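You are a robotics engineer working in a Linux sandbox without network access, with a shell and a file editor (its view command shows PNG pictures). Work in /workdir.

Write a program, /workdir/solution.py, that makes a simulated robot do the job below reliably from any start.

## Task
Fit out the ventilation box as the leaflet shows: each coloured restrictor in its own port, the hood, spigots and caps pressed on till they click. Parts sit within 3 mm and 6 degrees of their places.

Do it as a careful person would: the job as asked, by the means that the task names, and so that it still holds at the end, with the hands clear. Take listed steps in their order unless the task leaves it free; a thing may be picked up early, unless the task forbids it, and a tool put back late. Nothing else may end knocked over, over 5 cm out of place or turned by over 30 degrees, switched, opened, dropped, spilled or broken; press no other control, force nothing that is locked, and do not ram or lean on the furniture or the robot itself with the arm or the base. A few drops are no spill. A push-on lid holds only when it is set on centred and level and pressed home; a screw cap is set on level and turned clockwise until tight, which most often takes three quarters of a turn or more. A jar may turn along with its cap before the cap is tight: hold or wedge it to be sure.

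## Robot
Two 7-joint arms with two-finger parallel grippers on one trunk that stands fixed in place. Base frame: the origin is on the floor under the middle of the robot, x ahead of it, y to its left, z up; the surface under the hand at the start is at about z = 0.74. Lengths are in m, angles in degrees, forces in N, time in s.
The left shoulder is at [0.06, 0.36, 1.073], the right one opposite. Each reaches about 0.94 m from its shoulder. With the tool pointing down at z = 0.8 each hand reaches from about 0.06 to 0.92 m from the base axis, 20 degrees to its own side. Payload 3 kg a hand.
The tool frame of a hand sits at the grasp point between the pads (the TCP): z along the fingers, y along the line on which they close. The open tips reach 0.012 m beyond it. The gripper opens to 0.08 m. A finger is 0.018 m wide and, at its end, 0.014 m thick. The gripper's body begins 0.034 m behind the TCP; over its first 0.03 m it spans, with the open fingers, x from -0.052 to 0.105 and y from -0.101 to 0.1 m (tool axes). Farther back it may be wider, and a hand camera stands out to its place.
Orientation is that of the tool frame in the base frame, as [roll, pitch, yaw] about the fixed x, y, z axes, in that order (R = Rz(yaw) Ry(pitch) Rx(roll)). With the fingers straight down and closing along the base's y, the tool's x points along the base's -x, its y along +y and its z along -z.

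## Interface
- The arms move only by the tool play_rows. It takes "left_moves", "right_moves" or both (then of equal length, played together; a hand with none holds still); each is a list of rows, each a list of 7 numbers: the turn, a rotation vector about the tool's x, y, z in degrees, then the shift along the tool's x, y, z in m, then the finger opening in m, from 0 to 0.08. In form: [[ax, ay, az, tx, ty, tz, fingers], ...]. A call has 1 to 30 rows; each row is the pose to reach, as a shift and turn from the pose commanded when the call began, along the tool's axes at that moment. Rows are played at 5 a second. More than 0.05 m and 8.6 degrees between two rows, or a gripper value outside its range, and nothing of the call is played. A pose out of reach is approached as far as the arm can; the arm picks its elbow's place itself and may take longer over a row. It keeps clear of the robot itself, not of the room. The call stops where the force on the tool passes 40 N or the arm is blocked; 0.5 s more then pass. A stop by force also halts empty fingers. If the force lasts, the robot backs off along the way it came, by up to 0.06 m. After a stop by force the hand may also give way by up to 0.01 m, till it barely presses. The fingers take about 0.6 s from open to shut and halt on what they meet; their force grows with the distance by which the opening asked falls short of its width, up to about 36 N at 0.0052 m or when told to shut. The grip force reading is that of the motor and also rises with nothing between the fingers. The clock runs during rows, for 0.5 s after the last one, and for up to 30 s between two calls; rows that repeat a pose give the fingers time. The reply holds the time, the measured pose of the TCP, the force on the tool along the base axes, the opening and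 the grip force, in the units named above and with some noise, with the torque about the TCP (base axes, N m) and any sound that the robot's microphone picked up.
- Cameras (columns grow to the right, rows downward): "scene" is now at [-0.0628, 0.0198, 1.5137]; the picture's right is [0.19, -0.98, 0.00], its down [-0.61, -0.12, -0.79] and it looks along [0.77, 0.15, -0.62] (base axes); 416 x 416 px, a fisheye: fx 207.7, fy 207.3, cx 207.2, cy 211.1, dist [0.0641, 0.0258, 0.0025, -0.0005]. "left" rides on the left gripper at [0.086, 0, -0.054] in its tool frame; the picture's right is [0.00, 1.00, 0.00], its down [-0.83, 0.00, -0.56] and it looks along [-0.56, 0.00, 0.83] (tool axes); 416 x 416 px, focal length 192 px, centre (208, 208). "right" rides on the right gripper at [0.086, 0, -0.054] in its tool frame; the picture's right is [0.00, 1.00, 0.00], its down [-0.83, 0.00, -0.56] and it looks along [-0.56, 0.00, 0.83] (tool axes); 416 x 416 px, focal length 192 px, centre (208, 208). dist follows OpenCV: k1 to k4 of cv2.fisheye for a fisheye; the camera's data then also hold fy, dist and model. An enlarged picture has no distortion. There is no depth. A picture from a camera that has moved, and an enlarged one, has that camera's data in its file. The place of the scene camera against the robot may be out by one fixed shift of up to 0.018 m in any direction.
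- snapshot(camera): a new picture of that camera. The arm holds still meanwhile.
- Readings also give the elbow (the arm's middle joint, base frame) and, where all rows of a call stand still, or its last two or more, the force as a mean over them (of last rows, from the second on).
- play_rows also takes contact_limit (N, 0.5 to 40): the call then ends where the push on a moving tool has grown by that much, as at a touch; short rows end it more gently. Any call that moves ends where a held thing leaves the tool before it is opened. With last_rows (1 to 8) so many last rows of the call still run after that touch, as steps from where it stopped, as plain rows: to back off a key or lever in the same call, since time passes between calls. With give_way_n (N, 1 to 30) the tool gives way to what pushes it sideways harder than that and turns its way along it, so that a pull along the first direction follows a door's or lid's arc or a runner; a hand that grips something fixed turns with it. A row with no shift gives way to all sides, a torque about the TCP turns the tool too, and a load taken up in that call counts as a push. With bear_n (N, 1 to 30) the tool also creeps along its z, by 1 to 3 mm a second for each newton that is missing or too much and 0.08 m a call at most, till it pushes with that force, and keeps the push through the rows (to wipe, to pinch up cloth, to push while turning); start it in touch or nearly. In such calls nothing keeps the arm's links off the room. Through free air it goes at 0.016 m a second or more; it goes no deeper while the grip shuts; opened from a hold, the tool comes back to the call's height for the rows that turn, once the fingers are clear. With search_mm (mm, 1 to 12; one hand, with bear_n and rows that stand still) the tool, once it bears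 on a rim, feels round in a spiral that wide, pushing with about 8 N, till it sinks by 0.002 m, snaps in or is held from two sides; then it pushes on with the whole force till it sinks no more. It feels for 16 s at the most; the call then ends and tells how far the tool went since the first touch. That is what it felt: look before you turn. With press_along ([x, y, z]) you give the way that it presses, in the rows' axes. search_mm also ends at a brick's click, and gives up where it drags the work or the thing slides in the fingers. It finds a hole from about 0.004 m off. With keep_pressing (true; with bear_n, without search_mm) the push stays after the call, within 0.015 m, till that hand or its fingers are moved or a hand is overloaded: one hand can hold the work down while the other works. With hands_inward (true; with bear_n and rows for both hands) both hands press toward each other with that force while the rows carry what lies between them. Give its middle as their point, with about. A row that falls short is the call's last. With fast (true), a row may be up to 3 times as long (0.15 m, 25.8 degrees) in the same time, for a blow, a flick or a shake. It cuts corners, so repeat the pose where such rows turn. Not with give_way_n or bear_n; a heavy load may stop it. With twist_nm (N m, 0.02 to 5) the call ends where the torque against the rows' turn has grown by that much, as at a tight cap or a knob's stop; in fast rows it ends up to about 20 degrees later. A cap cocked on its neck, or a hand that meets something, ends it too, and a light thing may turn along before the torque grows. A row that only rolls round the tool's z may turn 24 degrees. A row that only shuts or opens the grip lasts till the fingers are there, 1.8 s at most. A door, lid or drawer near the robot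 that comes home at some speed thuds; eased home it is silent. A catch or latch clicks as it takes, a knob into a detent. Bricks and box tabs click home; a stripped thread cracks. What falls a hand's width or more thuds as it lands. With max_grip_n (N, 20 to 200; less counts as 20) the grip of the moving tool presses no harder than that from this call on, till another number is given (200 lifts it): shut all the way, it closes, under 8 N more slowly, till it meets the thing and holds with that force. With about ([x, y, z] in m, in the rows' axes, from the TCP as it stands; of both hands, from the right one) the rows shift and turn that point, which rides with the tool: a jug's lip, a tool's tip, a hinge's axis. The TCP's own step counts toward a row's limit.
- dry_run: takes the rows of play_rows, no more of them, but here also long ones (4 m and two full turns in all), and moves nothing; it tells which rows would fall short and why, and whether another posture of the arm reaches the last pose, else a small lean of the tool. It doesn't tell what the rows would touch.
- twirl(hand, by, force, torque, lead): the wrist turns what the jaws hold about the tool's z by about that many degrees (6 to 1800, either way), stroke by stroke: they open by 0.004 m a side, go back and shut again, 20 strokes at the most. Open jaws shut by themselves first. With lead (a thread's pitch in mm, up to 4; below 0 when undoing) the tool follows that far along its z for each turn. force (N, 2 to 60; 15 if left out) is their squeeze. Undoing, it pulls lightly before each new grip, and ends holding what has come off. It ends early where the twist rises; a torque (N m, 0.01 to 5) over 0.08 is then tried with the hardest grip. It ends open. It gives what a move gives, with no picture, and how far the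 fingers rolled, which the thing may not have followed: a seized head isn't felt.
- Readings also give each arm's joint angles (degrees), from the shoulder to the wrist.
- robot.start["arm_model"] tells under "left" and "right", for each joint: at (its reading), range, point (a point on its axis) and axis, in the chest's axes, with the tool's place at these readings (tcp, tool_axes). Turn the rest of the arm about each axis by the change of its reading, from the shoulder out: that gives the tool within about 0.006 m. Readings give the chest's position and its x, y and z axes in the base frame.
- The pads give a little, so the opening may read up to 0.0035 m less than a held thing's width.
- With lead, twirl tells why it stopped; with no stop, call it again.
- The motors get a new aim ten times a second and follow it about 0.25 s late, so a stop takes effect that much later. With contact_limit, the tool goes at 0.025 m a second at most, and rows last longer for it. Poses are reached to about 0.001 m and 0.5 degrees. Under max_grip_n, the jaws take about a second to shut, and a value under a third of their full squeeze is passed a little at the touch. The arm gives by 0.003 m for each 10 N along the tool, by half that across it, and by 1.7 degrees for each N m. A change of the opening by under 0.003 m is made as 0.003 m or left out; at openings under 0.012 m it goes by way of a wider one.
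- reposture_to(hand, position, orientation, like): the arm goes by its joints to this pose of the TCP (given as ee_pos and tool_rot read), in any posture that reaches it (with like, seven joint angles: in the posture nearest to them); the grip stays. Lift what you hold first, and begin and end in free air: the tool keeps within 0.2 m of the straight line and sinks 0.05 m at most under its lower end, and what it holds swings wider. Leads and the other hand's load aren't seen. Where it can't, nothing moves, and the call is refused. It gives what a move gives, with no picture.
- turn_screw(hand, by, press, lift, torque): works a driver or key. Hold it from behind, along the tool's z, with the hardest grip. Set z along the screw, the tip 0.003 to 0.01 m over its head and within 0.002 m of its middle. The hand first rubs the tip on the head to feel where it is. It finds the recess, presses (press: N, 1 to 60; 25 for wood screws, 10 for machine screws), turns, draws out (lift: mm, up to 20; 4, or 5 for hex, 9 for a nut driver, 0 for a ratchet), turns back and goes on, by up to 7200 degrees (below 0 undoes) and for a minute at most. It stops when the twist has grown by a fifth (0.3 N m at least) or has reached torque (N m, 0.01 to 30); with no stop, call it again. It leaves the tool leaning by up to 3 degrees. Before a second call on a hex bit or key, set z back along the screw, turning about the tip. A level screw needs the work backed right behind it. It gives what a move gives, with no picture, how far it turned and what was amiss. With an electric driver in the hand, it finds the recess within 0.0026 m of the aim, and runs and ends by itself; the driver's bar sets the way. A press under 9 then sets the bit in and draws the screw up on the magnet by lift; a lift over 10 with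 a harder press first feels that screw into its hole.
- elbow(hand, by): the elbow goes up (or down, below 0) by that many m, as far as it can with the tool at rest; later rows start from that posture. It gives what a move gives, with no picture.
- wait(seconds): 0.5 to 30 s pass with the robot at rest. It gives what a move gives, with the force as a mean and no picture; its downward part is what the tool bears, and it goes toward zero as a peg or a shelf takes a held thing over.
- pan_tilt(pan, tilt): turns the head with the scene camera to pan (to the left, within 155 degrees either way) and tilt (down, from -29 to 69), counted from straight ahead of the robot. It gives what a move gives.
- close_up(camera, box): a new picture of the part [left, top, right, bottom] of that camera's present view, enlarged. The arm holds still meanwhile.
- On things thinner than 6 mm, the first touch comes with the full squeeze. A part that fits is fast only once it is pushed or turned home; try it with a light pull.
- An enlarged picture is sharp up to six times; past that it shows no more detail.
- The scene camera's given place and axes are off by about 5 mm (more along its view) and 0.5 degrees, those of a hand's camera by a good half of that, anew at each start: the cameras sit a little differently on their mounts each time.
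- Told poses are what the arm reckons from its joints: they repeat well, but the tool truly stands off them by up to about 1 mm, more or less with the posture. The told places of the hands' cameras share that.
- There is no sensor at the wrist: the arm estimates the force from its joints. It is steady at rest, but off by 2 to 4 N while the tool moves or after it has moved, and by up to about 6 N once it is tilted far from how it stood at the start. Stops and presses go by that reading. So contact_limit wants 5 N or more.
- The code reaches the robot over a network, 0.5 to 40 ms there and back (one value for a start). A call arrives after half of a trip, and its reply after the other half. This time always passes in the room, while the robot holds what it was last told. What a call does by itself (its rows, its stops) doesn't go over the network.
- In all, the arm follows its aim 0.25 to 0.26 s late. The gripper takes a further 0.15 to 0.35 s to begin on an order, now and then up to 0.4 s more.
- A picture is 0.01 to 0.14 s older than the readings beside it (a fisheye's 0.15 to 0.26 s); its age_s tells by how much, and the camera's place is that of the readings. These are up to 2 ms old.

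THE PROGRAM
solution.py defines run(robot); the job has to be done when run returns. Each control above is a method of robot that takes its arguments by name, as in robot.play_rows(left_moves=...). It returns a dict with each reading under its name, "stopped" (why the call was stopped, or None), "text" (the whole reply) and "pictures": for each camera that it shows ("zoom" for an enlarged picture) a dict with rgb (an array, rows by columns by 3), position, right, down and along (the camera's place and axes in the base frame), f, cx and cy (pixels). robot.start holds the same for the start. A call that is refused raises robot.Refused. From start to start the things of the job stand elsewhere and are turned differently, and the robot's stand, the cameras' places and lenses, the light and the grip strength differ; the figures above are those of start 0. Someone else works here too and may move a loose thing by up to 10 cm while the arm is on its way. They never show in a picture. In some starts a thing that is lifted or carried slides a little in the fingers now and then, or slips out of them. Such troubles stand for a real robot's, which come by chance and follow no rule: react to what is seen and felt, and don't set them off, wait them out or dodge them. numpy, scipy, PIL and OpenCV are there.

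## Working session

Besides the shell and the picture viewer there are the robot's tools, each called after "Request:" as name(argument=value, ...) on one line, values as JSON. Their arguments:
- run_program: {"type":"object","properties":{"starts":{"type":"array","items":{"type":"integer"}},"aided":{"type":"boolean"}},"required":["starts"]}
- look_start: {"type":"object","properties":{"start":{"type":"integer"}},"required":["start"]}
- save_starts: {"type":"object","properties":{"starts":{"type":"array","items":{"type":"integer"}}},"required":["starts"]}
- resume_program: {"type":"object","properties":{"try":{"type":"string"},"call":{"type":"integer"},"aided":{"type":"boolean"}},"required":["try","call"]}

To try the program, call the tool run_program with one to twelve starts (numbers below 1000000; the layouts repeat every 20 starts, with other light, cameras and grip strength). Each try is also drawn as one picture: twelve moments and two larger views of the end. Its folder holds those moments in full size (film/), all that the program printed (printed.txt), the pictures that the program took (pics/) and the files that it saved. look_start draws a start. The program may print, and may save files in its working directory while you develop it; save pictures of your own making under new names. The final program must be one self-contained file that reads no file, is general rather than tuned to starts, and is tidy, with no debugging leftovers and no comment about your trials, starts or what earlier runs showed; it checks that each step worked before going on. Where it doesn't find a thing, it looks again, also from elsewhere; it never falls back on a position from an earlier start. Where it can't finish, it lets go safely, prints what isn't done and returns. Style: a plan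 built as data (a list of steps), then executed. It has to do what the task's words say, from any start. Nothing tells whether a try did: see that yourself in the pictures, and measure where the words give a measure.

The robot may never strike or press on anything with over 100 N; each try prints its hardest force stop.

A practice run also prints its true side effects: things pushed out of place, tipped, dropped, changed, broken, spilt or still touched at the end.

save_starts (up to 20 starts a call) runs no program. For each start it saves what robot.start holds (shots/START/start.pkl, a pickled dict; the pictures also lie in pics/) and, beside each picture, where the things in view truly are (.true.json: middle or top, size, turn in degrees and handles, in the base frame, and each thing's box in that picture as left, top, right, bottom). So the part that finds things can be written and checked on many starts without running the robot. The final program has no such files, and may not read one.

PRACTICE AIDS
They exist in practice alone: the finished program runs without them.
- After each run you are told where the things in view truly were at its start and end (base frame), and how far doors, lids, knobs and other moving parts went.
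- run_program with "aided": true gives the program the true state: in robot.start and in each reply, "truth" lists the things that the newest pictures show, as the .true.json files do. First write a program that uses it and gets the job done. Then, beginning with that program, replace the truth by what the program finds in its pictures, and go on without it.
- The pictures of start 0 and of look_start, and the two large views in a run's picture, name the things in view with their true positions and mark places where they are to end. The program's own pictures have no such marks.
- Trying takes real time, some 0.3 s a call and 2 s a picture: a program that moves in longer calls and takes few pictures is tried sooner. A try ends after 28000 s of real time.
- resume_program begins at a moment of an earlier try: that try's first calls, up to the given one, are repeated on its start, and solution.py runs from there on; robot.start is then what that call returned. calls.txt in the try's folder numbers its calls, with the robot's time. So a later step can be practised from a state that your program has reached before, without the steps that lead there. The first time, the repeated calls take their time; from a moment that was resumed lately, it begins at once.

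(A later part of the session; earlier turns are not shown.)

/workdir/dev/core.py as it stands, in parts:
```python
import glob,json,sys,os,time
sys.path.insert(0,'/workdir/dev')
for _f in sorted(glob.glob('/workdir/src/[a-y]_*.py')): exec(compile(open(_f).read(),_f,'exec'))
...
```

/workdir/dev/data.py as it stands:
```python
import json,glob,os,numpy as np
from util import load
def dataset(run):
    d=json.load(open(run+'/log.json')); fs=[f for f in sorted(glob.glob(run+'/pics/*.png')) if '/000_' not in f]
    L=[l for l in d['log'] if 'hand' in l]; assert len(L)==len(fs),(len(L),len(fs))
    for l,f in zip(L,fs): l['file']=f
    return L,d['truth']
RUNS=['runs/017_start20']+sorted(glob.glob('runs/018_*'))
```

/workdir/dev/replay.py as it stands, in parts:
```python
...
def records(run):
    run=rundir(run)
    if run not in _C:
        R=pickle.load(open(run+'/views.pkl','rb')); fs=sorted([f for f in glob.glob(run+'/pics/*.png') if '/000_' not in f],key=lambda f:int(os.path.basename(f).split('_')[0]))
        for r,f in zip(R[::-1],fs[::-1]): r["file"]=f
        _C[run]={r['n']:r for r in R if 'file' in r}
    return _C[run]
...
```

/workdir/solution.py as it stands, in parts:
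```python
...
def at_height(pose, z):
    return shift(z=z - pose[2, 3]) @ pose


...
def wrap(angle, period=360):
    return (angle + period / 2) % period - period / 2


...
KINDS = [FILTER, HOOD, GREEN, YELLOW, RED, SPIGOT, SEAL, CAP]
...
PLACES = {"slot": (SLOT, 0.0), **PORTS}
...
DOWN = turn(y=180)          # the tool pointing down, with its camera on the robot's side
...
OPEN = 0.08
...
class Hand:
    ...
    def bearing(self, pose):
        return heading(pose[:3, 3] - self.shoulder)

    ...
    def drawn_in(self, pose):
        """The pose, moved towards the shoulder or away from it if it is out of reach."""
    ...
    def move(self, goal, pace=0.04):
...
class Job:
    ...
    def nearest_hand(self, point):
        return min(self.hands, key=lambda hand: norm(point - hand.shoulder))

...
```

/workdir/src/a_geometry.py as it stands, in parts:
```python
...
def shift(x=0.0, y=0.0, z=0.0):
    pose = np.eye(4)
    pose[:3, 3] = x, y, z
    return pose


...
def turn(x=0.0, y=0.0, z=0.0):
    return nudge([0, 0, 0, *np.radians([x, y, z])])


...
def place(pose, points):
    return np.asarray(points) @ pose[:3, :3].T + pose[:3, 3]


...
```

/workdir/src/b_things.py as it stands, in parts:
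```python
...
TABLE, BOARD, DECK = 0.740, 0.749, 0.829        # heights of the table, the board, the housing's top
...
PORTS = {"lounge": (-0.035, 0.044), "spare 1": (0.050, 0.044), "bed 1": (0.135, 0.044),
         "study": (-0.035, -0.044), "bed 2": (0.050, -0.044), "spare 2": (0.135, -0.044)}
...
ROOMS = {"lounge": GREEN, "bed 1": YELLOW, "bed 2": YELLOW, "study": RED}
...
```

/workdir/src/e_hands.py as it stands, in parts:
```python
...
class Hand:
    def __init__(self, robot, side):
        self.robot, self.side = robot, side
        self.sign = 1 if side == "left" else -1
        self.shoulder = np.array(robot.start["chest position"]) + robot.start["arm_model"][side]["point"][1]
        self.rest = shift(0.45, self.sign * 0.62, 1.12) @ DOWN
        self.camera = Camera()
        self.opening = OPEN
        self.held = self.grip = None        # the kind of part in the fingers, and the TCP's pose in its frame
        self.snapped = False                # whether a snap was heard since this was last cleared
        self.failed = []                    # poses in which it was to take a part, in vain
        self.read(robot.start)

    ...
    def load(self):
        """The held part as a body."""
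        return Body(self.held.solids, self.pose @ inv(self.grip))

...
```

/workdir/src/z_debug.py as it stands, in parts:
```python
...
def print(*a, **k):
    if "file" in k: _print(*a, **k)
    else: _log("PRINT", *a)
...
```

View /tmp/a.png

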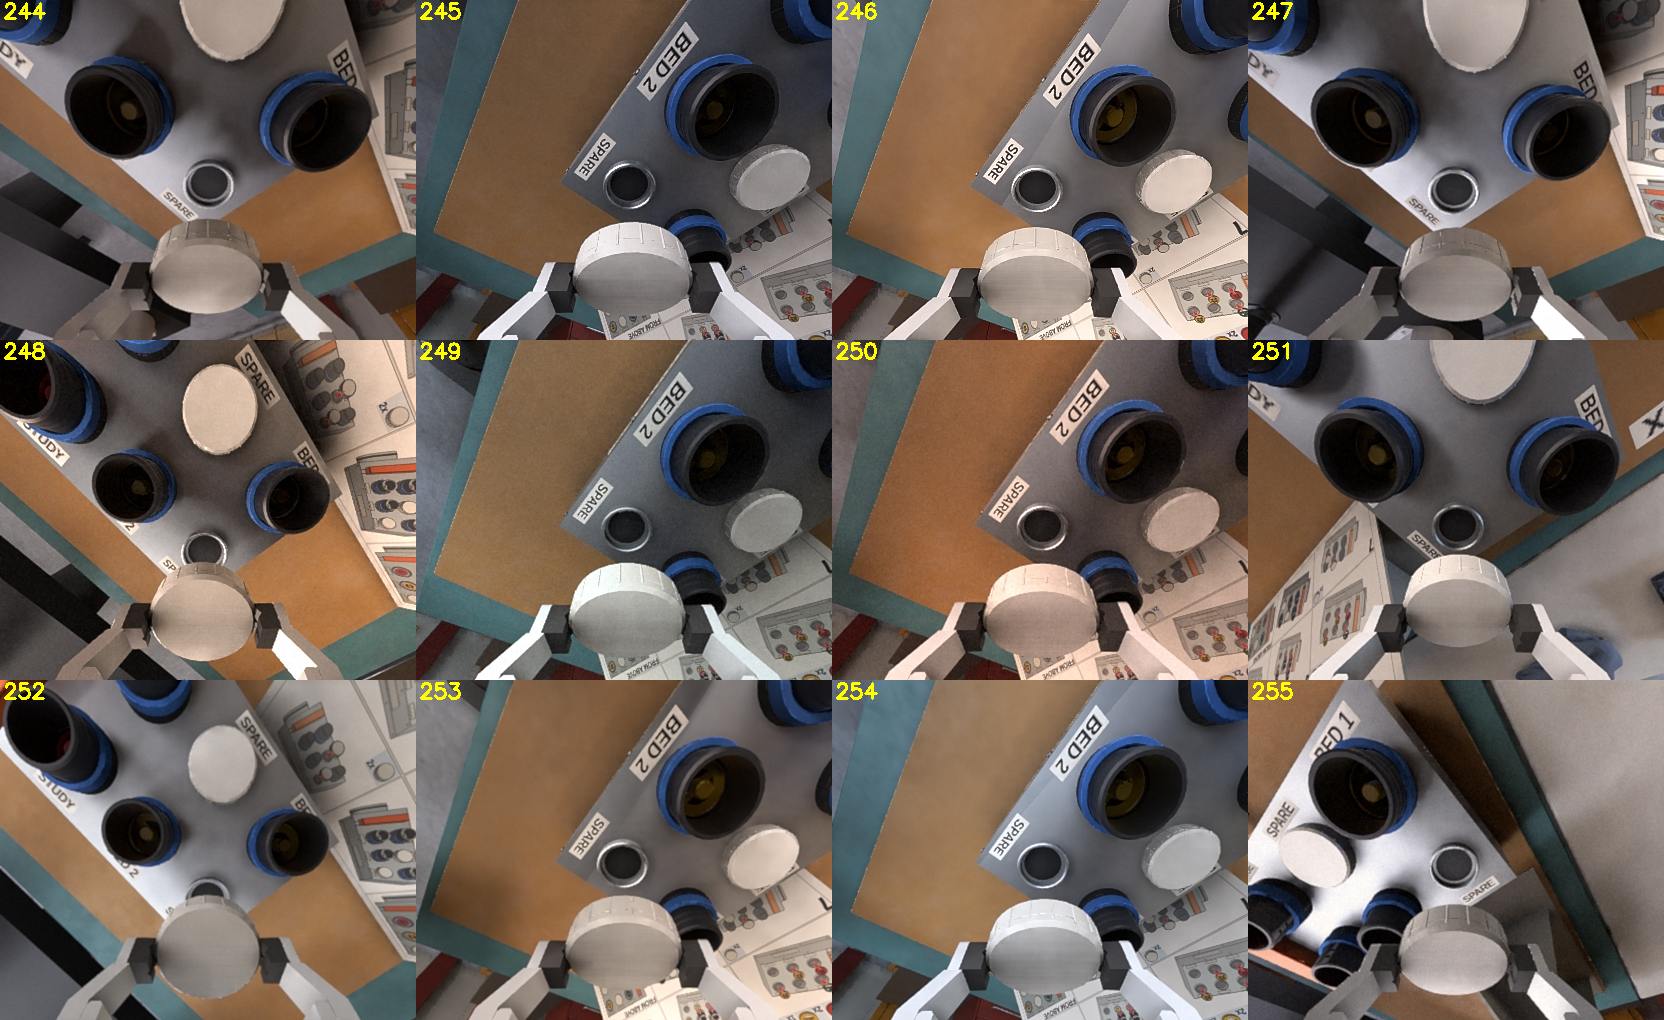

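```bash
cd /workdir && cat > /tmp/v.py <<'E'
import glob,os,sys,cv2,json,numpy as np
sys.path.insert(0,'/workdir/dev')
from core import *
H={244:(.576,-.039,-92),245:(.722,.08,-91),246:(.631,.075,-92),247:(.498,.13,-90),248:(.516,.086,-89),249:(.657,.152,-91),250:(.676,.073,-91),251:(.656,.209,-5),252:(.487,.039,-88),253:(.603,.078,-90),254:(.678,-.025,-88),255:(.701,.254,2)}
cols=[]
for d in sorted(glob.glob('/workdir/runs/047_*')):
    x,y,a=H[int(d[-3:])]; T=shift(x,y,DECK)@turn(z=a)
    fs=sorted(glob.glob(d+'/pics/*.png'),key=lambda f:int(os.path.basename(f).split('_')[0])); P=[(f,load(f)) for f in fs if '000_' not in os.path.basename(f)[:4]]
    def px(p,pt):
        l=np.array([p[k] for k in('right','down','along')])@(pt-np.array(p['position'])); return np.array([p['cx'],p['cy']])+p['f']*l[:2]/max(l[2],1e-3),p['f']/max(l[2],1e-3)
    def crop(p,pt,r):
        c,s=px(p,pt); k=65/(r*s); return cv2.warpAffine(np.asarray(p['rgb']),np.float32([[k,0,65-k*c[0]],[0,k,65-k*c[1]]]),(130,130))
    col=[]
    for room in ROOMS:      # last enlarged picture from right above the port
        pt=place(T,(*PORTS[room],.005))
        c=[p for f,p in P if 'zoom' in f and norm((np.array(p['position'])-pt)[:2])<.006 and norm(px(p,pt)[0]-208)<60]
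        col.append(crop(c[-1],pt,.027) if c else np.zeros((130,130,3),np.uint8))
    pt=place(T,(*PORTS['lounge'],.025))
    c=[p for f,p in P[-32:] if 'zoom' not in f and abs(px(p,pt)[0]-(208,130)).max()<150 and abs(px(p,pt)[0][1]-130)<95]
    col.append(crop(c[-1],pt,.05) if c else np.zeros((130,130,3),np.uint8))
    im=np.vstack(col); cv2.putText(im,d[-3:],(2,12),0,.45,(255,255,0),1); cols.append(im)
cv2.imwrite('/tmp/a.png',np.hstack(cols)[...,::-1])
E
python /tmp/v.py
```

```text
(no output)
```

View /tmp/a.png

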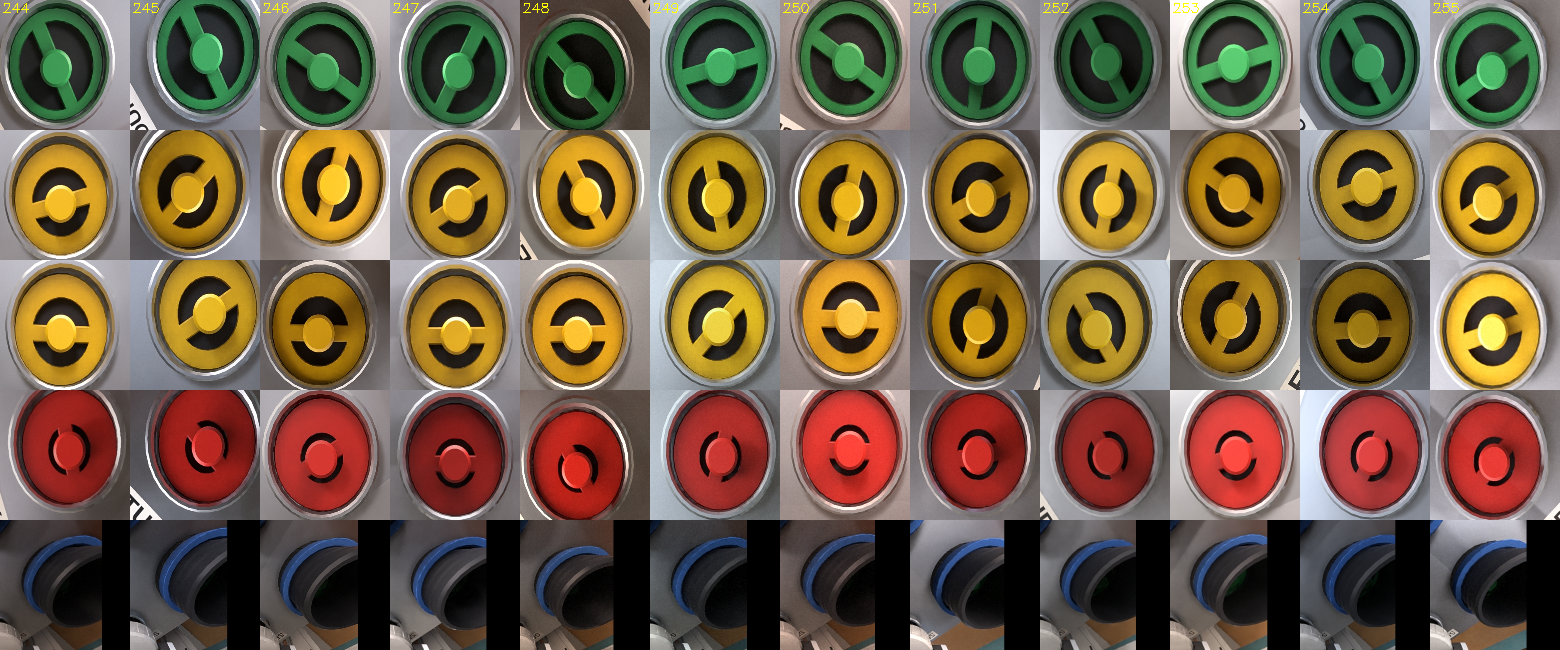

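```bash
cd /workdir && tail -qn1 runs/047_start{249,250}/calls.txt; cp dev/final_v2.py solution.py; cat >> solution.py <<'E'


def run(robot):
    robot.start = dict(robot.start)
    robot.start.setdefault("chest position", [0, 0, 1.073])
    robot.start.setdefault("arm_model", {"left": {"point": [0, [.06, .36, 0]]}, "right": {"point": [0, [.06, -.36, 0]]}})
    job = Job(robot); seen = {}
    def look(cam):
        for t in robot.snapshot(camera=cam)["truth"]:
            seen[t["name"], tuple(np.round(t["centre"], 2))] = t
    look("scene")
    box = next(t for t in seen.values() if "housing" in t["name"])
    H = shift(*box["centre"][:2], DECK) @ turn(z=box["yaw"])
    hand = job.nearest_hand(H[:3, 3]); hand.opening = OPEN
    for room in ROOMS:
        spot = at_height(H @ shift(*PORTS[room]), 1.0)
        hand.move(hand.drawn_in(spot @ turn(z=hand.bearing(spot) + 180 * 0) @ DOWN @ shift(x=-0.086))); look(hand.side)
    out = []
    for t in seen.values():
        kind = next((k for k in KINDS if t["name"].endswith(k.name) or (k.barred and k.colour in t["name"])), None)
        if kind:
            local = place(inv(H), t["centre"]); name = min(PLACES, key=lambda n: norm(local[:2] - PLACES[n]))
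            out.append("%s@%s %.1f z%.1f t%s%s" % (kind.name[:3], name, 1000 * norm(local[:2] - PLACES[name]), 1000 * local[2], t.get("tilt"),
                       " y%.0f" % wrap(t["yaw"] - box["yaw"], 180) if kind.keyed else ""))
    print("; ".join(sorted(out)))
E
python -c "import solution"
```

```text
482 637.5 s play_rows
501 685.3 s play_rows
```

Request:
resume_program(try="047_start249", call=482, aided=true)

```text
start 249: the program ran to its end; ended at 646 s after 9 calls; force stops 0; side effects: none; picture: runs/048_start249/film.png
truly, at the start (base frame, m): air distribution housing middle [0.657, 0.152, 0.793], turned -91.0 degrees; pleated filter middle [0.658, 0.402, 0.785], turned -91.0 degrees; green flow restrictor middle [0.489, 0.279, 0.76], turned -81.0 degrees; yellow flow restrictor middle [0.46, 0.037, 0.76], turned 88.0 degrees; red flow restrictor middle [0.594, 0.474, 0.76], turned 160.0 degrees; yellow flow restrictor middle [0.503, 0.198, 0.76], turned -46.0 degrees; blue duct seal middle [0.594, -0.167, 0.754], turned -91.0 degrees; blue duct seal middle [0.592, -0.252, 0.754], turned -91.0 degrees; blue duct seal middle [0.675, -0.127, 0.754], turned 11.0 degrees; blue duct seal middle [0.692, -0.27, 0.754], turned 152.0 degrees; orange filter hood middle [0.68, 0.506, 0.759], turned -162.0 degrees; black duct spigot middle [0.507, -0.079, 0.774], turned -91.0 degrees; black duct spigot middle [0.505, -0.164, 0.774], turned -91.0 degrees; black duct spigot middle [0.453, -0.293, 0.771], turned -165.0 degrees; black duct spigot middle [0.597, -0.082, 0.774], turned -91.0 degrees; white blanking cap middle [0.538, 0.394, 0.757], turned 18.0 degrees
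truly, at the end (base frame, m): air distribution housing middle [0.657, 0.152, 0.793], turned -91.0 degrees; green flow restrictor middle [0.703, 0.187, 0.84], turned -91.0 degrees; red flow restrictor middle [0.615, 0.188, 0.84], turned 90.0 degrees; yellow flow restrictor middle [0.613, 0.102, 0.84], turned -91.0 degrees; blue duct seal middle [0.701, 0.186, 0.848], turned -68.0 degrees; blue duct seal middle [0.697, 0.016, 0.848], turned -66.0 degrees; blue duct seal middle [0.613, 0.188, 0.848], turned 70.0 degrees; blue duct seal middle [0.611, 0.103, 0.848], turned -175.0 degrees; orange filter hood middle [0.66, 0.259, 0.84], turned -91.0 degrees; black duct spigot middle [0.702, 0.186, 0.854], turned -57.0 degrees; black duct spigot middle [0.698, 0.016, 0.854], turned -86.0 degrees; black duct spigot middle [0.612, 0.103, 0.854], turned -135.0 degrees; black duct spigot middle [0.614, 0.188, 0.854], turned -56.0 degrees; white blanking cap middle [0.7, 0.101, 0.837], turned -14.0 degrees; white blanking cap middle [0.61, 0.018, 0.837], turned -84.0 degrees; brown kitting board middle [0.712, 0.136, 0.752], turned -91.0 degrees
cap@spare 1 0.3 z8.0 t0; cap@spare 2 0.7 z8.0 t0; fil@slot 0.1 z-20.0 t0 y0; gre@lounge 1.6 z11.0 t0 y0; hoo@slot 1.1 z11.0 t0 y0; red@study 1.4 z11.0 t0 y1; sea@bed 1 1.7 z19.0 t0; sea@bed 2 1.2 z19.0 t0; sea@lounge 0.6 z19.0 t0; sea@study 0.7 z19.0 t0; spi@bed 1 0.7 z25.0 t0; spi@bed 2 0.3 z25.0 t0; spi@lounge 0.5 z25.0 t0; spi@study 0.5 z25.0 t0; yel@bed 1 0.7 z11.0 t0 y0; yel@bed 2 1.2 z11.0 t0 y0
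```

Request:
resume_program(try="047_start250", call=501, aided=true)

```text
start 250: the program ran to its end; ended at 696 s after 9 calls; force stops 0; side effects: none; picture: runs/049_start250/film.png
truly, at the start (base frame, m): air distribution housing middle [0.676, 0.073, 0.793], turned -91.0 degrees; pleated filter middle [0.677, 0.323, 0.785], turned -91.0 degrees; green flow restrictor middle [0.527, 0.132, 0.76], turned -91.0 degrees; yellow flow restrictor middle [0.487, 0.002, 0.76], turned -174.0 degrees; red flow restrictor middle [0.529, 0.207, 0.76], turned -91.0 degrees; yellow flow restrictor middle [0.526, 0.057, 0.76], turned -91.0 degrees; blue duct seal middle [0.614, -0.245, 0.754], turned -91.0 degrees; blue duct seal middle [0.612, -0.33, 0.754], turned -91.0 degrees; blue duct seal middle [0.704, -0.247, 0.754], turned -91.0 degrees; blue duct seal middle [0.702, -0.332, 0.754], turned -91.0 degrees; orange filter hood middle [0.51, 0.411, 0.759], turned -177.0 degrees; black duct spigot middle [0.709, -0.148, 0.774], turned -94.0 degrees; black duct spigot middle [0.504, -0.272, 0.774], turned 43.0 degrees; black duct spigot middle [0.526, -0.383, 0.771], turned 131.0 degrees; black duct spigot middle [0.506, -0.133, 0.774], turned 30.0 degrees; white blanking cap middle [0.613, 0.478, 0.757], turned 58.0 degrees
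truly, at the end (base frame, m): air distribution housing middle [0.676, 0.073, 0.793], turned -91.0 degrees; green flow restrictor middle [0.721, 0.107, 0.84], turned -92.0 degrees; red flow restrictor middle [0.633, 0.109, 0.84], turned -92.0 degrees; yellow flow restrictor middle [0.631, 0.025, 0.84], turned -92.0 degrees; blue duct seal middle [0.63, 0.025, 0.848], turned -65.0 degrees; blue duct seal middle [0.721, 0.107, 0.848], turned -53.0 degrees; blue duct seal middle [0.717, -0.062, 0.848], turned -62.0 degrees; blue duct seal middle [0.633, 0.11, 0.848], turned -46.0 degrees; orange filter hood middle [0.678, 0.18, 0.84], turned -91.0 degrees; black duct spigot middle [0.633, 0.109, 0.854], turned -47.0 degrees; black duct spigot middle [0.717, -0.063, 0.854], turned 58.0 degrees; black duct spigot middle [0.631, 0.024, 0.854], turned 168.0 degrees; black duct spigot middle [0.721, 0.107, 0.854], turned 37.0 degrees; white blanking cap middle [0.719, 0.022, 0.837], turned 30.0 degrees; white blanking cap middle [0.629, -0.061, 0.837], turned -115.0 degrees; brown kitting board middle [0.731, 0.057, 0.752], turned -91.0 degrees
cap@spare 1 0.3 z8.0 t0; cap@spare 2 0.7 z8.0 t0; fil@slot 1.5 z-20.0 t0 y0; gre@lounge 0.5 z11.0 t0 y-1; hoo@slot 0.1 z11.0 t0 y0; red@study 0.5 z11.0 t0 y-1; sea@bed 1 1.0 z19.0 t0; sea@bed 2 1.7 z19.0 t0; sea@lounge 0.5 z19.0 t0; sea@study 1.3 z19.0 t0; spi@bed 1 0.7 z25.0 t0; spi@bed 2 0.3 z25.0 t0; spi@lounge 0.5 z25.0 t0; spi@study 0.5 z25.0 t0; yel@bed 1 0.4 z11.0 t0 y0; yel@bed 2 1.2 z11.0 t0 y-1
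```

```bash
cd /workdir && cp solution.py dev/endcheck.py && cp dev/final_v2.py solution.py && cmp solution.py runs/047_start249/solution.py && echo "final restored"
```

```text
final restored
```

```bash
cd /workdir && cp dev/endcheck.py solution.py && tail -qn1 runs/047_start{244,245,246,247,248,251,252,253,254,255}/calls.txt | cut -d' ' -f1 | tr '\n' ' '
```

```text
445 473 442 468 449 494 429 429 480 488 
```

Request:
resume_program(try="047_start244", call=445, aided=true)

```text
start 244: the program ran to its end; ended at 609 s after 9 calls; force stops 0; side effects: none; picture: runs/050_start244/film.png
truly, at the start (base frame, m): air distribution housing middle [0.576, -0.039, 0.793], turned -92.0 degrees; pleated filter middle [0.582, 0.211, 0.785], turned -92.0 degrees; green flow restrictor middle [0.387, -0.187, 0.76], turned -124.0 degrees; yellow flow restrictor middle [0.422, -0.127, 0.76], turned -92.0 degrees; red flow restrictor middle [0.405, 0.113, 0.76], turned -32.0 degrees; yellow flow restrictor middle [0.399, -0.064, 0.76], turned -65.0 degrees; blue duct seal middle [0.508, -0.356, 0.754], turned -92.0 degrees; blue duct seal middle [0.504, -0.441, 0.754], turned -92.0 degrees; blue duct seal middle [0.581, -0.372, 0.754], turned 179.0 degrees; blue duct seal middle [0.594, -0.445, 0.754], turned -92.0 degrees; orange filter hood middle [0.412, 0.318, 0.759], turned -159.0 degrees; black duct spigot middle [0.612, -0.276, 0.774], turned 108.0 degrees; black duct spigot middle [0.418, -0.352, 0.774], turned -92.0 degrees; black duct spigot middle [0.376, -0.484, 0.773], turned 30.0 degrees; black duct spigot middle [0.511, -0.271, 0.774], turned -92.0 degrees; white blanking cap middle [0.546, 0.297, 0.757], turned 10.0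 degrees
truly, at the end (base frame, m): air distribution housing middle [0.576, -0.039, 0.793], turned -92.0 degrees; pleated filter middle [0.582, 0.068, 0.809], turned -92.0 degrees; green flow restrictor middle [0.622, -0.006, 0.84], turned -92.0 degrees; yellow flow restrictor middle [0.531, -0.088, 0.84], turned -91.0 degrees; red flow restrictor middle [0.535, -0.003, 0.84], turned -92.0 degrees; yellow flow restrictor middle [0.615, -0.176, 0.84], turned -91.0 degrees; blue duct seal middle [0.614, -0.175, 0.848], turned -78.0 degrees; blue duct seal middle [0.622, -0.006, 0.848], turned -48.0 degrees; blue duct seal middle [0.534, -0.002, 0.848], turned -145.0 degrees; blue duct seal middle [0.529, -0.087, 0.848], turned -58.0 degrees; orange filter hood middle [0.581, 0.068, 0.84], turned -93.0 degrees; black duct spigot middle [0.534, -0.002, 0.854], turned 143.0 degrees; black duct spigot middle [0.615, -0.176, 0.854], turned -78.0 degrees; black duct spigot middle [0.622, -0.006, 0.854], turned 84.0 degrees; black duct spigot middle [0.53, -0.087, 0.854], turned -79.0 degrees; white blanking cap middle [0.618, -0.091, 0.837], turned 25.0 degrees
cap@spare 1 0.5 z8.0 t0; cap@spare 2 0.5 z8.0 t0; fil@slot 2.3 z-20.0 t0 y0; gre@lounge 0.9 z11.0 t0 y0; hoo@slot 1.3 z11.0 t0 y-1; red@study 1.8 z11.0 t0 y0; sea@bed 1 1.3 z19.0 t0; sea@bed 2 1.4 z19.0 t0; sea@lounge 0.9 z19.0 t0; sea@study 0.9 z19.0 t0; spi@bed 1 0.6 z25.0 t0; spi@bed 2 0.5 z25.0 t0; spi@lounge 0.9 z25.0 t0; spi@study 0.9 z25.0 t0; yel@bed 1 0.6 z11.0 t0 y1; yel@bed 2 0.9 z11.0 t0 y1
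```

Request:
resume_program(try="047_start245", call=473, aided=true)

```text
start 245: the program ran to its end; ended at 671 s after 9 calls; force stops 0; side effects: none; picture: runs/051_start245/film.png
truly, at the start (base frame, m): air distribution housing middle [0.722, 0.08, 0.793], turned -91.0 degrees; pleated filter middle [0.721, 0.33, 0.785], turned -91.0 degrees; green flow restrictor middle [0.573, 0.138, 0.76], turned -91.0 degrees; yellow flow restrictor middle [0.52, 0.123, 0.76], turned 89.0 degrees; red flow restrictor middle [0.553, 0.231, 0.76], turned 1.0 degrees; yellow flow restrictor middle [0.541, 0.067, 0.76], turned 3.0 degrees; blue duct seal middle [0.662, -0.263, 0.754], turned -68.0 degrees; blue duct seal middle [0.654, -0.37, 0.753], turned 179.0 degrees; blue duct seal middle [0.749, -0.161, 0.754], turned 10.0 degrees; blue duct seal middle [0.748, -0.364, 0.754], turned -51.0 degrees; orange filter hood middle [0.707, 0.398, 0.759], turned 75.0 degrees; black duct spigot middle [0.539, -0.096, 0.774], turned 1.0 degrees; black duct spigot middle [0.527, -0.211, 0.774], turned -88.0 degrees; black duct spigot middle [0.527, -0.334, 0.774], turned 33.0 degrees; black duct spigot middle [0.664, -0.154, 0.774], turned -91.0 degrees; white blanking cap middle [0.539, 0.305, 0.757], turned 172.0 degrees
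truly, at the end (base frame, m): air distribution housing middle [0.722, 0.08, 0.793], turned -91.0 degrees; green flow restrictor middle [0.767, 0.114, 0.84], turned -91.0 degrees; yellow flow restrictor middle [0.678, 0.032, 0.84], turned 90.0 degrees; red flow restrictor middle [0.679, 0.115, 0.84], turned -90.0 degrees; blue duct seal middle [0.767, 0.115, 0.848], turned -94.0 degrees; blue duct seal middle [0.678, 0.116, 0.848], turned -96.0 degrees; blue duct seal middle [0.764, -0.054, 0.848], turned 12.0 degrees; blue duct seal middle [0.678, 0.031, 0.848], turned 8.0 degrees; orange filter hood middle [0.724, 0.187, 0.84], turned 89.0 degrees; black duct spigot middle [0.767, 0.115, 0.854], turned 25.0 degrees; black duct spigot middle [0.764, -0.055, 0.854], turned -84.0 degrees; black duct spigot middle [0.678, 0.031, 0.854], turned 62.0 degrees; black duct spigot middle [0.679, 0.116, 0.854], turned -50.0 degrees; white blanking cap middle [0.766, 0.03, 0.837], turned 154.0 degrees; white blanking cap middle [0.676, -0.054, 0.837], turned 143.0 degrees; brown kitting board middle [0.777, 0.065, 0.752], turned -91.0 degrees
cap@spare 1 1.2 z8.0 t0; cap@spare 2 0.4 z8.0 t0; fil@slot 1.3 z-20.0 t0 y0; gre@lounge 0.5 z11.0 t0 y0; hoo@slot 0.1 z11.0 t0 y0; red@study 0.9 z11.0 t0 y1; sea@bed 1 1.8 z19.0 t0; sea@bed 2 0.9 z19.0 t0; sea@lounge 0.9 z19.0 t0; sea@study 0.7 z19.0 t0; spi@bed 1 0.8 z25.0 t0; spi@bed 2 0.9 z25.0 t0; spi@lounge 0.9 z25.0 t0; spi@study 0.5 z25.0 t0; yel@bed 1 2.2 z11.0 t0 y0; yel@bed 2 1.5 z11.0 t0 y1
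```

Request:
resume_program(try="047_start246", call=442, aided=true)

```text
start 246: the program ran to its end; ended at 620 s after 9 calls; force stops 0; side effects: none; picture: runs/052_start246/film.png
truly, at the start (base frame, m): air distribution housing middle [0.631, 0.075, 0.793], turned -92.0 degrees; pleated filter middle [0.633, 0.325, 0.785], turned -92.0 degrees; green flow restrictor middle [0.482, 0.117, 0.76], turned 67.0 degrees; yellow flow restrictor middle [0.485, -0.028, 0.76], turned 2.0 degrees; red flow restrictor middle [0.43, 0.188, 0.76], turned -20.0 degrees; yellow flow restrictor middle [0.494, 0.031, 0.76], turned -95.0 degrees; blue duct seal middle [0.567, -0.243, 0.754], turned -92.0 degrees; blue duct seal middle [0.565, -0.328, 0.754], turned -92.0 degrees; blue duct seal middle [0.659, -0.167, 0.754], turned -114.0 degrees; blue duct seal middle [0.655, -0.331, 0.754], turned -92.0 degrees; orange filter hood middle [0.592, 0.437, 0.759], turned -33.0 degrees; black duct spigot middle [0.442, -0.114, 0.774], turned -79.0 degrees; black duct spigot middle [0.443, -0.245, 0.774], turned -20.0 degrees; black duct spigot middle [0.459, -0.348, 0.774], turned 90.0 degrees; black duct spigot middle [0.569, -0.158, 0.774], turned -92.0 degrees; white blanking cap middle [0.444, 0.274, 0.757], turned 88.0 degrees
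truly, at the end (base frame, m): air distribution housing middle [0.631, 0.075, 0.793], turned -92.0 degrees; green flow restrictor middle [0.676, 0.109, 0.84], turned 88.0 degrees; red flow restrictor middle [0.588, 0.112, 0.84], turned 89.0 degrees; yellow flow restrictor middle [0.584, 0.027, 0.84], turned -91.0 degrees; blue duct seal middle [0.676, 0.108, 0.848], turned 3.0 degrees; blue duct seal middle [0.587, 0.113, 0.848], turned -46.0 degrees; blue duct seal middle [0.67, -0.061, 0.848], turned -100.0 degrees; blue duct seal middle [0.585, 0.026, 0.848], turned -57.0 degrees; orange filter hood middle [0.634, 0.182, 0.84], turned -91.0 degrees; black duct spigot middle [0.676, 0.109, 0.854], turned -76.0 degrees; black duct spigot middle [0.585, 0.027, 0.854], turned 0.0 degrees; black duct spigot middle [0.671, -0.061, 0.854], turned 116.0 degrees; black duct spigot middle [0.588, 0.111, 0.854], turned -105.0 degrees; white blanking cap middle [0.673, 0.024, 0.837], turned 84.0 degrees; white blanking cap middle [0.583, -0.058, 0.837], turned -91.0 degrees; brown kitting board middle [0.685, 0.059, 0.752], turned -92.0 degrees
cap@spare 1 0.6 z8.0 t0; cap@spare 2 0.8 z8.0 t0; fil@slot 2.0 z-20.0 t0 y1; gre@lounge 0.6 z11.0 t0 y0; hoo@slot 0.7 z11.0 t0 y1; red@study 0.5 z11.0 t0 y1; sea@bed 1 0.5 z19.0 t0; sea@bed 2 0.6 z19.0 t0; sea@lounge 0.5 z19.0 t0; sea@study 1.9 z19.0 t0; spi@bed 1 0.9 z25.0 t0; spi@bed 2 0.5 z25.0 t0; spi@lounge 0.6 z25.0 t0; spi@study 0.6 z25.0 t0; yel@bed 1 0.9 z11.0 t0 y-2; yel@bed 2 1.4 z11.0 t0 y1
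```

Request:
resume_program(try="047_start247", call=468, aided=true)

```text
start 247: the program ran to its end; ended at 676 s after 9 calls; force stops 0; side effects: none; picture: runs/053_start247/film.png
truly, at the start (base frame, m): air distribution housing middle [0.498, 0.13, 0.793], turned -90.0 degrees; pleated filter middle [0.492, 0.38, 0.785], turned -90.0 degrees; green flow restrictor middle [0.338, 0.186, 0.76], turned -36.0 degrees; yellow flow restrictor middle [0.334, 0.046, 0.76], turned 104.0 degrees; red flow restrictor middle [0.348, 0.259, 0.76], turned -90.0 degrees; yellow flow restrictor middle [0.348, 0.109, 0.76], turned -90.0 degrees; blue duct seal middle [0.445, -0.191, 0.754], turned -90.0 degrees; blue duct seal middle [0.453, -0.313, 0.754], turned 119.0 degrees; blue duct seal middle [0.553, -0.133, 0.754], turned 38.0 degrees; blue duct seal middle [0.541, -0.301, 0.754], turned -177.0 degrees; orange filter hood middle [0.342, 0.413, 0.759], turned 26.0 degrees; black duct spigot middle [0.318, -0.039, 0.774], turned 167.0 degrees; black duct spigot middle [0.351, -0.162, 0.774], turned 56.0 degrees; black duct spigot middle [0.302, -0.308, 0.772], turned -151.0 degrees; black duct spigot middle [0.445, -0.106, 0.774], turned -90.0 degrees; white blanking cap middle [0.432, 0.548, 0.756], turned -105.0 degrees
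truly, at the end (base frame, m): air distribution housing middle [0.498, 0.13, 0.793], turned -90.0 degrees; green flow restrictor middle [0.543, 0.165, 0.84], turned -90.0 degrees; red flow restrictor middle [0.455, 0.164, 0.84], turned -90.0 degrees; yellow flow restrictor middle [0.455, 0.08, 0.84], turned -90.0 degrees; blue duct seal middle [0.454, 0.079, 0.848], turned 12.0 degrees; blue duct seal middle [0.455, 0.165, 0.848], turned -81.0 degrees; blue duct seal middle [0.542, -0.005, 0.848], turned 48.0 degrees; blue duct seal middle [0.542, 0.165, 0.848], turned -71.0 degrees; orange filter hood middle [0.498, 0.237, 0.84], turned 90.0 degrees; black duct spigot middle [0.455, 0.079, 0.854], turned 173.0 degrees; black duct spigot middle [0.542, 0.165, 0.854], turned 66.0 degrees; black duct spigot middle [0.454, 0.164, 0.854], turned -25.0 degrees; black duct spigot middle [0.543, -0.005, 0.854], turned -83.0 degrees; white blanking cap middle [0.543, 0.08, 0.837], turned -87.0 degrees; white blanking cap middle [0.455, -0.006, 0.837], turned -56.0 degrees; brown kitting board middle [0.553, 0.115, 0.752], turned -90.0 degrees
cap@spare 1 1.0 z8.0 t0; cap@spare 2 1.4 z8.0 t0; fil@slot 0.0 z-20.0 t0 y0; gre@lounge 1.0 z11.0 t0 y0; hoo@slot 0.0 z11.0 t0 y0; red@study 1.4 z11.0 t0 y0; sea@bed 1 0.0 z19.0 t0; sea@bed 2 1.0 z19.0 t0; sea@lounge 0.0 z19.0 t0; sea@study 1.0 z19.0 t0; spi@bed 1 1.0 z25.0 t0; spi@bed 2 1.4 z25.0 t0; spi@lounge 0.0 z25.0 t0; spi@study 1.0 z25.0 t0; yel@bed 1 1.0 z11.0 t0 y0; yel@bed 2 1.0 z11.0 t0 y0
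```

Request:
resume_program(try="047_start248", call=449, aided=true)

```text
start 248: the program ran to its end; ended at 663 s after 9 calls; force stops 0; side effects: none; picture: runs/054_start248/film.png
truly, at the start (base frame, m): air distribution housing middle [0.516, 0.086, 0.793], turned -89.0 degrees; pleated filter middle [0.506, 0.336, 0.785], turned -89.0 degrees; green flow restrictor middle [0.324, 0.392, 0.76], turned 55.0 degrees; yellow flow restrictor middle [0.345, -0.076, 0.76], turned -159.0 degrees; red flow restrictor middle [0.346, 0.067, 0.76], turned 23.0 degrees; yellow flow restrictor middle [0.37, 0.005, 0.76], turned -96.0 degrees; blue duct seal middle [0.466, -0.235, 0.754], turned -89.0 degrees; blue duct seal middle [0.479, -0.374, 0.752], turned -59.0 degrees; blue duct seal middle [0.584, -0.136, 0.754], turned 170.0 degrees; blue duct seal middle [0.578, -0.231, 0.754], turned -122.0 degrees; orange filter hood middle [0.589, 0.435, 0.759], turned -41.0 degrees; black duct spigot middle [0.375, -0.151, 0.774], turned -89.0 degrees; black duct spigot middle [0.376, -0.236, 0.774], turned -89.0 degrees; black duct spigot middle [0.329, -0.377, 0.77], turned 27.0 degrees; black duct spigot middle [0.494, -0.144, 0.774], turned 11.0 degrees; white blanking cap middle [0.316, 0.292, 0.757], turned 99.0 degrees
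truly, at the end (base frame, m): air distribution housing middle [0.516, 0.086, 0.793], turned -89.0 degrees; green flow restrictor middle [0.56, 0.122, 0.84], turned -89.0 degrees; red flow restrictor middle [0.471, 0.12, 0.84], turned -88.0 degrees; yellow flow restrictor middle [0.473, 0.036, 0.84], turned -90.0 degrees; blue duct seal middle [0.473, 0.035, 0.848], turned -16.0 degrees; blue duct seal middle [0.559, 0.122, 0.848], turned -12.0 degrees; blue duct seal middle [0.471, 0.12, 0.848], turned -154.0 degrees; blue duct seal middle [0.562, -0.048, 0.848], turned -109.0 degrees; orange filter hood middle [0.514, 0.193, 0.84], turned -89.0 degrees; black duct spigot middle [0.559, 0.122, 0.854], turned -82.0 degrees; black duct spigot middle [0.562, -0.048, 0.854], turned -74.0 degrees; black duct spigot middle [0.471, 0.12, 0.854], turned 77.0 degrees; black duct spigot middle [0.473, 0.035, 0.854], turned 27.0 degrees; white blanking cap middle [0.474, -0.05, 0.837], turned -3.0 degrees; white blanking cap middle [0.561, 0.037, 0.837], turned -91.0 degrees; brown kitting board middle [0.571, 0.072, 0.752], turned -89.0 degrees
cap@spare 1 0.3 z8.0 t0; cap@spare 2 0.4 z8.0 t0; fil@slot 1.1 z-20.0 t0 y0; gre@lounge 0.7 z11.0 t0 y0; hoo@slot 0.1 z11.0 t0 y0; red@study 0.5 z11.0 t0 y1; sea@bed 1 0.4 z19.0 t0; sea@bed 2 0.3 z19.0 t0; sea@lounge 0.5 z19.0 t0; sea@study 0.5 z19.0 t0; spi@bed 1 0.4 z25.0 t0; spi@bed 2 0.3 z25.0 t0; spi@lounge 0.5 z25.0 t0; spi@study 0.5 z25.0 t0; yel@bed 1 1.4 z11.0 t0 y1; yel@bed 2 0.8 z11.0 t0 y-1
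```

Request:
resume_program(try="047_start251", call=494, aided=true)

```text
start 251: the program ran to its end; ended at 724 s after 9 calls; force stops 0; side effects: none; picture: runs/055_start251/film.png
truly, at the start (base frame, m): air distribution housing middle [0.656, 0.209, 0.793], turned -5.0 degrees; pleated filter middle [0.589, 0.363, 0.785], turned -93.0 degrees; green flow restrictor middle [0.497, 0.453, 0.76], turned 83.0 degrees; yellow flow restrictor middle [0.408, 0.008, 0.76], turned 14.0 degrees; red flow restrictor middle [0.437, 0.251, 0.76], turned -93.0 degrees; yellow flow restrictor middle [0.436, 0.071, 0.76], turned -159.0 degrees; blue duct seal middle [0.508, -0.204, 0.754], turned -93.0 degrees; blue duct seal middle [0.504, -0.289, 0.754], turned -93.0 degrees; blue duct seal middle [0.625, -0.185, 0.754], turned -81.0 degrees; blue duct seal middle [0.581, -0.279, 0.754], turned -90.0 degrees; orange filter hood middle [0.654, 0.513, 0.759], turned 72.0 degrees; black duct spigot middle [0.388, -0.074, 0.774], turned -119.0 degrees; black duct spigot middle [0.418, -0.199, 0.774], turned -93.0 degrees; black duct spigot middle [0.385, -0.339, 0.771], turned 138.0 degrees; black duct spigot middle [0.486, -0.113, 0.774], turned 132.0 degrees; white blanking cap middle [0.422, 0.353, 0.757], turned -160.0 degrees
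truly, at the end (base frame, m): air distribution housing middle [0.656, 0.209, 0.793], turned -5.0 degrees; green flow restrictor middle [0.625, 0.257, 0.84], turned 172.0 degrees; yellow flow restrictor middle [0.702, 0.16, 0.84], turned -5.0 degrees; red flow restrictor middle [0.617, 0.168, 0.84], turned 174.0 degrees; blue duct seal middle [0.794, 0.241, 0.848], turned -51.0 degrees; blue duct seal middle [0.7, 0.161, 0.848], turned -55.0 degrees; blue duct seal middle [0.625, 0.257, 0.848], turned -58.0 degrees; blue duct seal middle [0.616, 0.17, 0.848], turned -8.0 degrees; orange filter hood middle [0.549, 0.219, 0.84], turned -5.0 degrees; black duct spigot middle [0.794, 0.241, 0.854], turned -74.0 degrees; black duct spigot middle [0.701, 0.161, 0.854], turned -50.0 degrees; black duct spigot middle [0.617, 0.169, 0.854], turned 165.0 degrees; black duct spigot middle [0.625, 0.257, 0.854], turned 174.0 degrees; white blanking cap middle [0.71, 0.249, 0.837], turned -98.0 degrees; white blanking cap middle [0.786, 0.153, 0.837], turned -147.0 degrees; brown kitting board middle [0.634, 0.095, 0.752], turned -93.0 degrees
cap@spare 1 0.6 z8.0 t0; cap@spare 2 0.8 z8.0 t0; fil@slot 0.8 z-20.0 t0 y0; gre@lounge 1.1 z11.0 t0 y-3; hoo@slot 0.8 z11.0 t0 y0; red@study 0.4 z11.0 t0 y-1; sea@bed 1 0.3 z19.0 t0; sea@bed 2 2.0 z19.0 t0; sea@lounge 1.1 z19.0 t0; sea@study 2.2 z19.0 t0; spi@bed 1 0.3 z25.0 t0; spi@bed 2 1.0 z25.0 t0; spi@lounge 1.1 z25.0 t0; spi@study 0.8 z25.0 t0; yel@bed 1 1.1 z11.0 t0 y-1; yel@bed 2 0.8 z11.0 t0 y0
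```

Request:
resume_program(try="047_start252", call=429, aided=true)

```text
start 252: the program ran to its end; ended at 575 s after 9 calls; force stops 0; side effects: none; picture: runs/056_start252/film.png
truly, at the start (base frame, m): air distribution housing middle [0.487, 0.039, 0.793], turned -88.0 degrees; pleated filter middle [0.472, 0.289, 0.785], turned -88.0 degrees; green flow restrictor middle [0.28, 0.106, 0.76], turned 175.0 degrees; yellow flow restrictor middle [0.545, -0.197, 0.76], turned -30.0 degrees; red flow restrictor middle [0.327, 0.274, 0.76], turned 152.0 degrees; yellow flow restrictor middle [0.321, 0.015, 0.76], turned -21.0 degrees; blue duct seal middle [0.445, -0.283, 0.754], turned -88.0 degrees; blue duct seal middle [0.448, -0.368, 0.754], turned -88.0 degrees; blue duct seal middle [0.535, -0.279, 0.754], turned -88.0 degrees; blue duct seal middle [0.538, -0.364, 0.754], turned -88.0 degrees; orange filter hood middle [0.38, 0.454, 0.759], turned -26.0 degrees; black duct spigot middle [0.356, -0.14, 0.774], turned 1.0 degrees; black duct spigot middle [0.355, -0.286, 0.774], turned -88.0 degrees; black duct spigot middle [0.365, -0.389, 0.774], turned 19.0 degrees; black duct spigot middle [0.442, -0.198, 0.774], turned -88.0 degrees; white blanking cap middle [0.482, 0.403, 0.757], turned -158.0 degrees
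truly, at the end (base frame, m): air distribution housing middle [0.487, 0.039, 0.793], turned -88.0 degrees; green flow restrictor middle [0.531, 0.077, 0.84], turned 92.0 degrees; yellow flow restrictor middle [0.446, -0.012, 0.84], turned -86.0 degrees; red flow restrictor middle [0.442, 0.072, 0.84], turned 92.0 degrees; blue duct seal middle [0.441, 0.072, 0.848], turned -39.0 degrees; blue duct seal middle [0.537, -0.094, 0.848], turned -66.0 degrees; blue duct seal middle [0.53, 0.075, 0.848], turned 7.0 degrees; blue duct seal middle [0.446, -0.012, 0.848], turned -47.0 degrees; orange filter hood middle [0.483, 0.146, 0.84], turned -88.0 degrees; black duct spigot middle [0.442, 0.072, 0.854], turned 10.0 degrees; black duct spigot middle [0.537, -0.094, 0.854], turned -72.0 degrees; black duct spigot middle [0.53, 0.076, 0.854], turned 68.0 degrees; black duct spigot middle [0.445, -0.012, 0.854], turned -73.0 degrees; white blanking cap middle [0.533, -0.009, 0.837], turned 179.0 degrees; white blanking cap middle [0.449, -0.097, 0.837], turned -144.0 degrees; brown kitting board middle [0.543, 0.026, 0.752], turned -88.0 degrees
cap@spare 1 0.5 z8.0 t0; cap@spare 2 1.3 z8.0 t0; fil@slot 1.1 z-20.0 t0 y0; gre@lounge 1.9 z11.0 t0 y0; hoo@slot 0.3 z11.0 t0 y0; red@study 0.5 z11.0 t0 y0; sea@bed 1 1.4 z19.0 t0; sea@bed 2 1.3 z19.0 t0; sea@lounge 0.6 z19.0 t0; sea@study 0.9 z19.0 t0; spi@bed 1 1.4 z25.0 t0; spi@bed 2 0.6 z25.0 t0; spi@lounge 0.5 z25.0 t0; spi@study 0.5 z25.0 t0; yel@bed 1 1.5 z11.0 t0 y1; yel@bed 2 1.3 z11.0 t0 y2
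```

Request:
resume_program(try="047_start253", call=429, aided=true)

```text
start 253: the program ran to its end; ended at 622 s after 9 calls; force stops 0; side effects: none; picture: runs/057_start253/film.png
truly, at the start (base frame, m): air distribution housing middle [0.603, 0.078, 0.793], turned -90.0 degrees; pleated filter middle [0.599, 0.328, 0.785], turned -90.0 degrees; green flow restrictor middle [0.465, 0.405, 0.76], turned -80.0 degrees; yellow flow restrictor middle [0.418, -0.019, 0.76], turned -4.0 degrees; red flow restrictor middle [0.423, 0.049, 0.76], turned -93.0 degrees; yellow flow restrictor middle [0.417, 0.126, 0.76], turned -139.0 degrees; blue duct seal middle [0.546, -0.242, 0.754], turned -90.0 degrees; blue duct seal middle [0.508, -0.37, 0.754], turned -77.0 degrees; blue duct seal middle [0.662, -0.194, 0.754], turned -90.0 degrees; blue duct seal middle [0.647, -0.346, 0.754], turned 21.0 degrees; orange filter hood middle [0.596, 0.5, 0.759], turned 137.0 degrees; black duct spigot middle [0.456, -0.156, 0.774], turned -90.0 degrees; black duct spigot middle [0.456, -0.241, 0.774], turned -90.0 degrees; black duct spigot middle [0.413, -0.321, 0.774], turned -3.0 degrees; black duct spigot middle [0.546, -0.157, 0.774], turned -90.0 degrees; white blanking cap middle [0.415, 0.32, 0.757], turned 143.0 degrees
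truly, at the end (base frame, m): air distribution housing middle [0.603, 0.078, 0.793], turned -90.0 degrees; green flow restrictor middle [0.647, 0.112, 0.84], turned -90.0 degrees; yellow flow restrictor middle [0.558, 0.029, 0.84], turned 90.0 degrees; red flow restrictor middle [0.559, 0.113, 0.84], turned -91.0 degrees; blue duct seal middle [0.647, 0.113, 0.848], turned 4.0 degrees; blue duct seal middle [0.559, 0.112, 0.848], turned 27.0 degrees; blue duct seal middle [0.558, 0.028, 0.848], turned -77.0 degrees; blue duct seal middle [0.645, -0.058, 0.848], turned 46.0 degrees; orange filter hood middle [0.603, 0.185, 0.84], turned 90.0 degrees; black duct spigot middle [0.646, -0.057, 0.854], turned -85.0 degrees; black duct spigot middle [0.647, 0.113, 0.854], turned -64.0 degrees; black duct spigot middle [0.558, 0.028, 0.854], turned 24.0 degrees; black duct spigot middle [0.559, 0.113, 0.854], turned -105.0 degrees; white blanking cap middle [0.646, 0.028, 0.837], turned 130.0 degrees; white blanking cap middle [0.558, -0.057, 0.837], turned -49.0 degrees; brown kitting board middle [0.658, 0.063, 0.752], turned -90.0 degrees
cap@spare 1 1.0 z8.0 t0; cap@spare 2 1.0 z8.0 t0; fil@slot 0.0 z-20.0 t0 y-1; gre@lounge 1.0 z11.0 t0 y0; hoo@slot 0.0 z11.0 t0 y0; red@study 0.0 z11.0 t0 y-1; sea@bed 1 2.2 z19.0 t0; sea@bed 2 1.0 z19.0 t0; sea@lounge 0.0 z19.0 t0; sea@study 1.0 z19.0 t0; spi@bed 1 1.0 z25.0 t0; spi@bed 2 1.0 z25.0 t0; spi@lounge 0.0 z25.0 t0; spi@study 0.0 z25.0 t0; yel@bed 1 1.4 z11.0 t0 y-2; yel@bed 2 1.4 z11.0 t0 y0
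```

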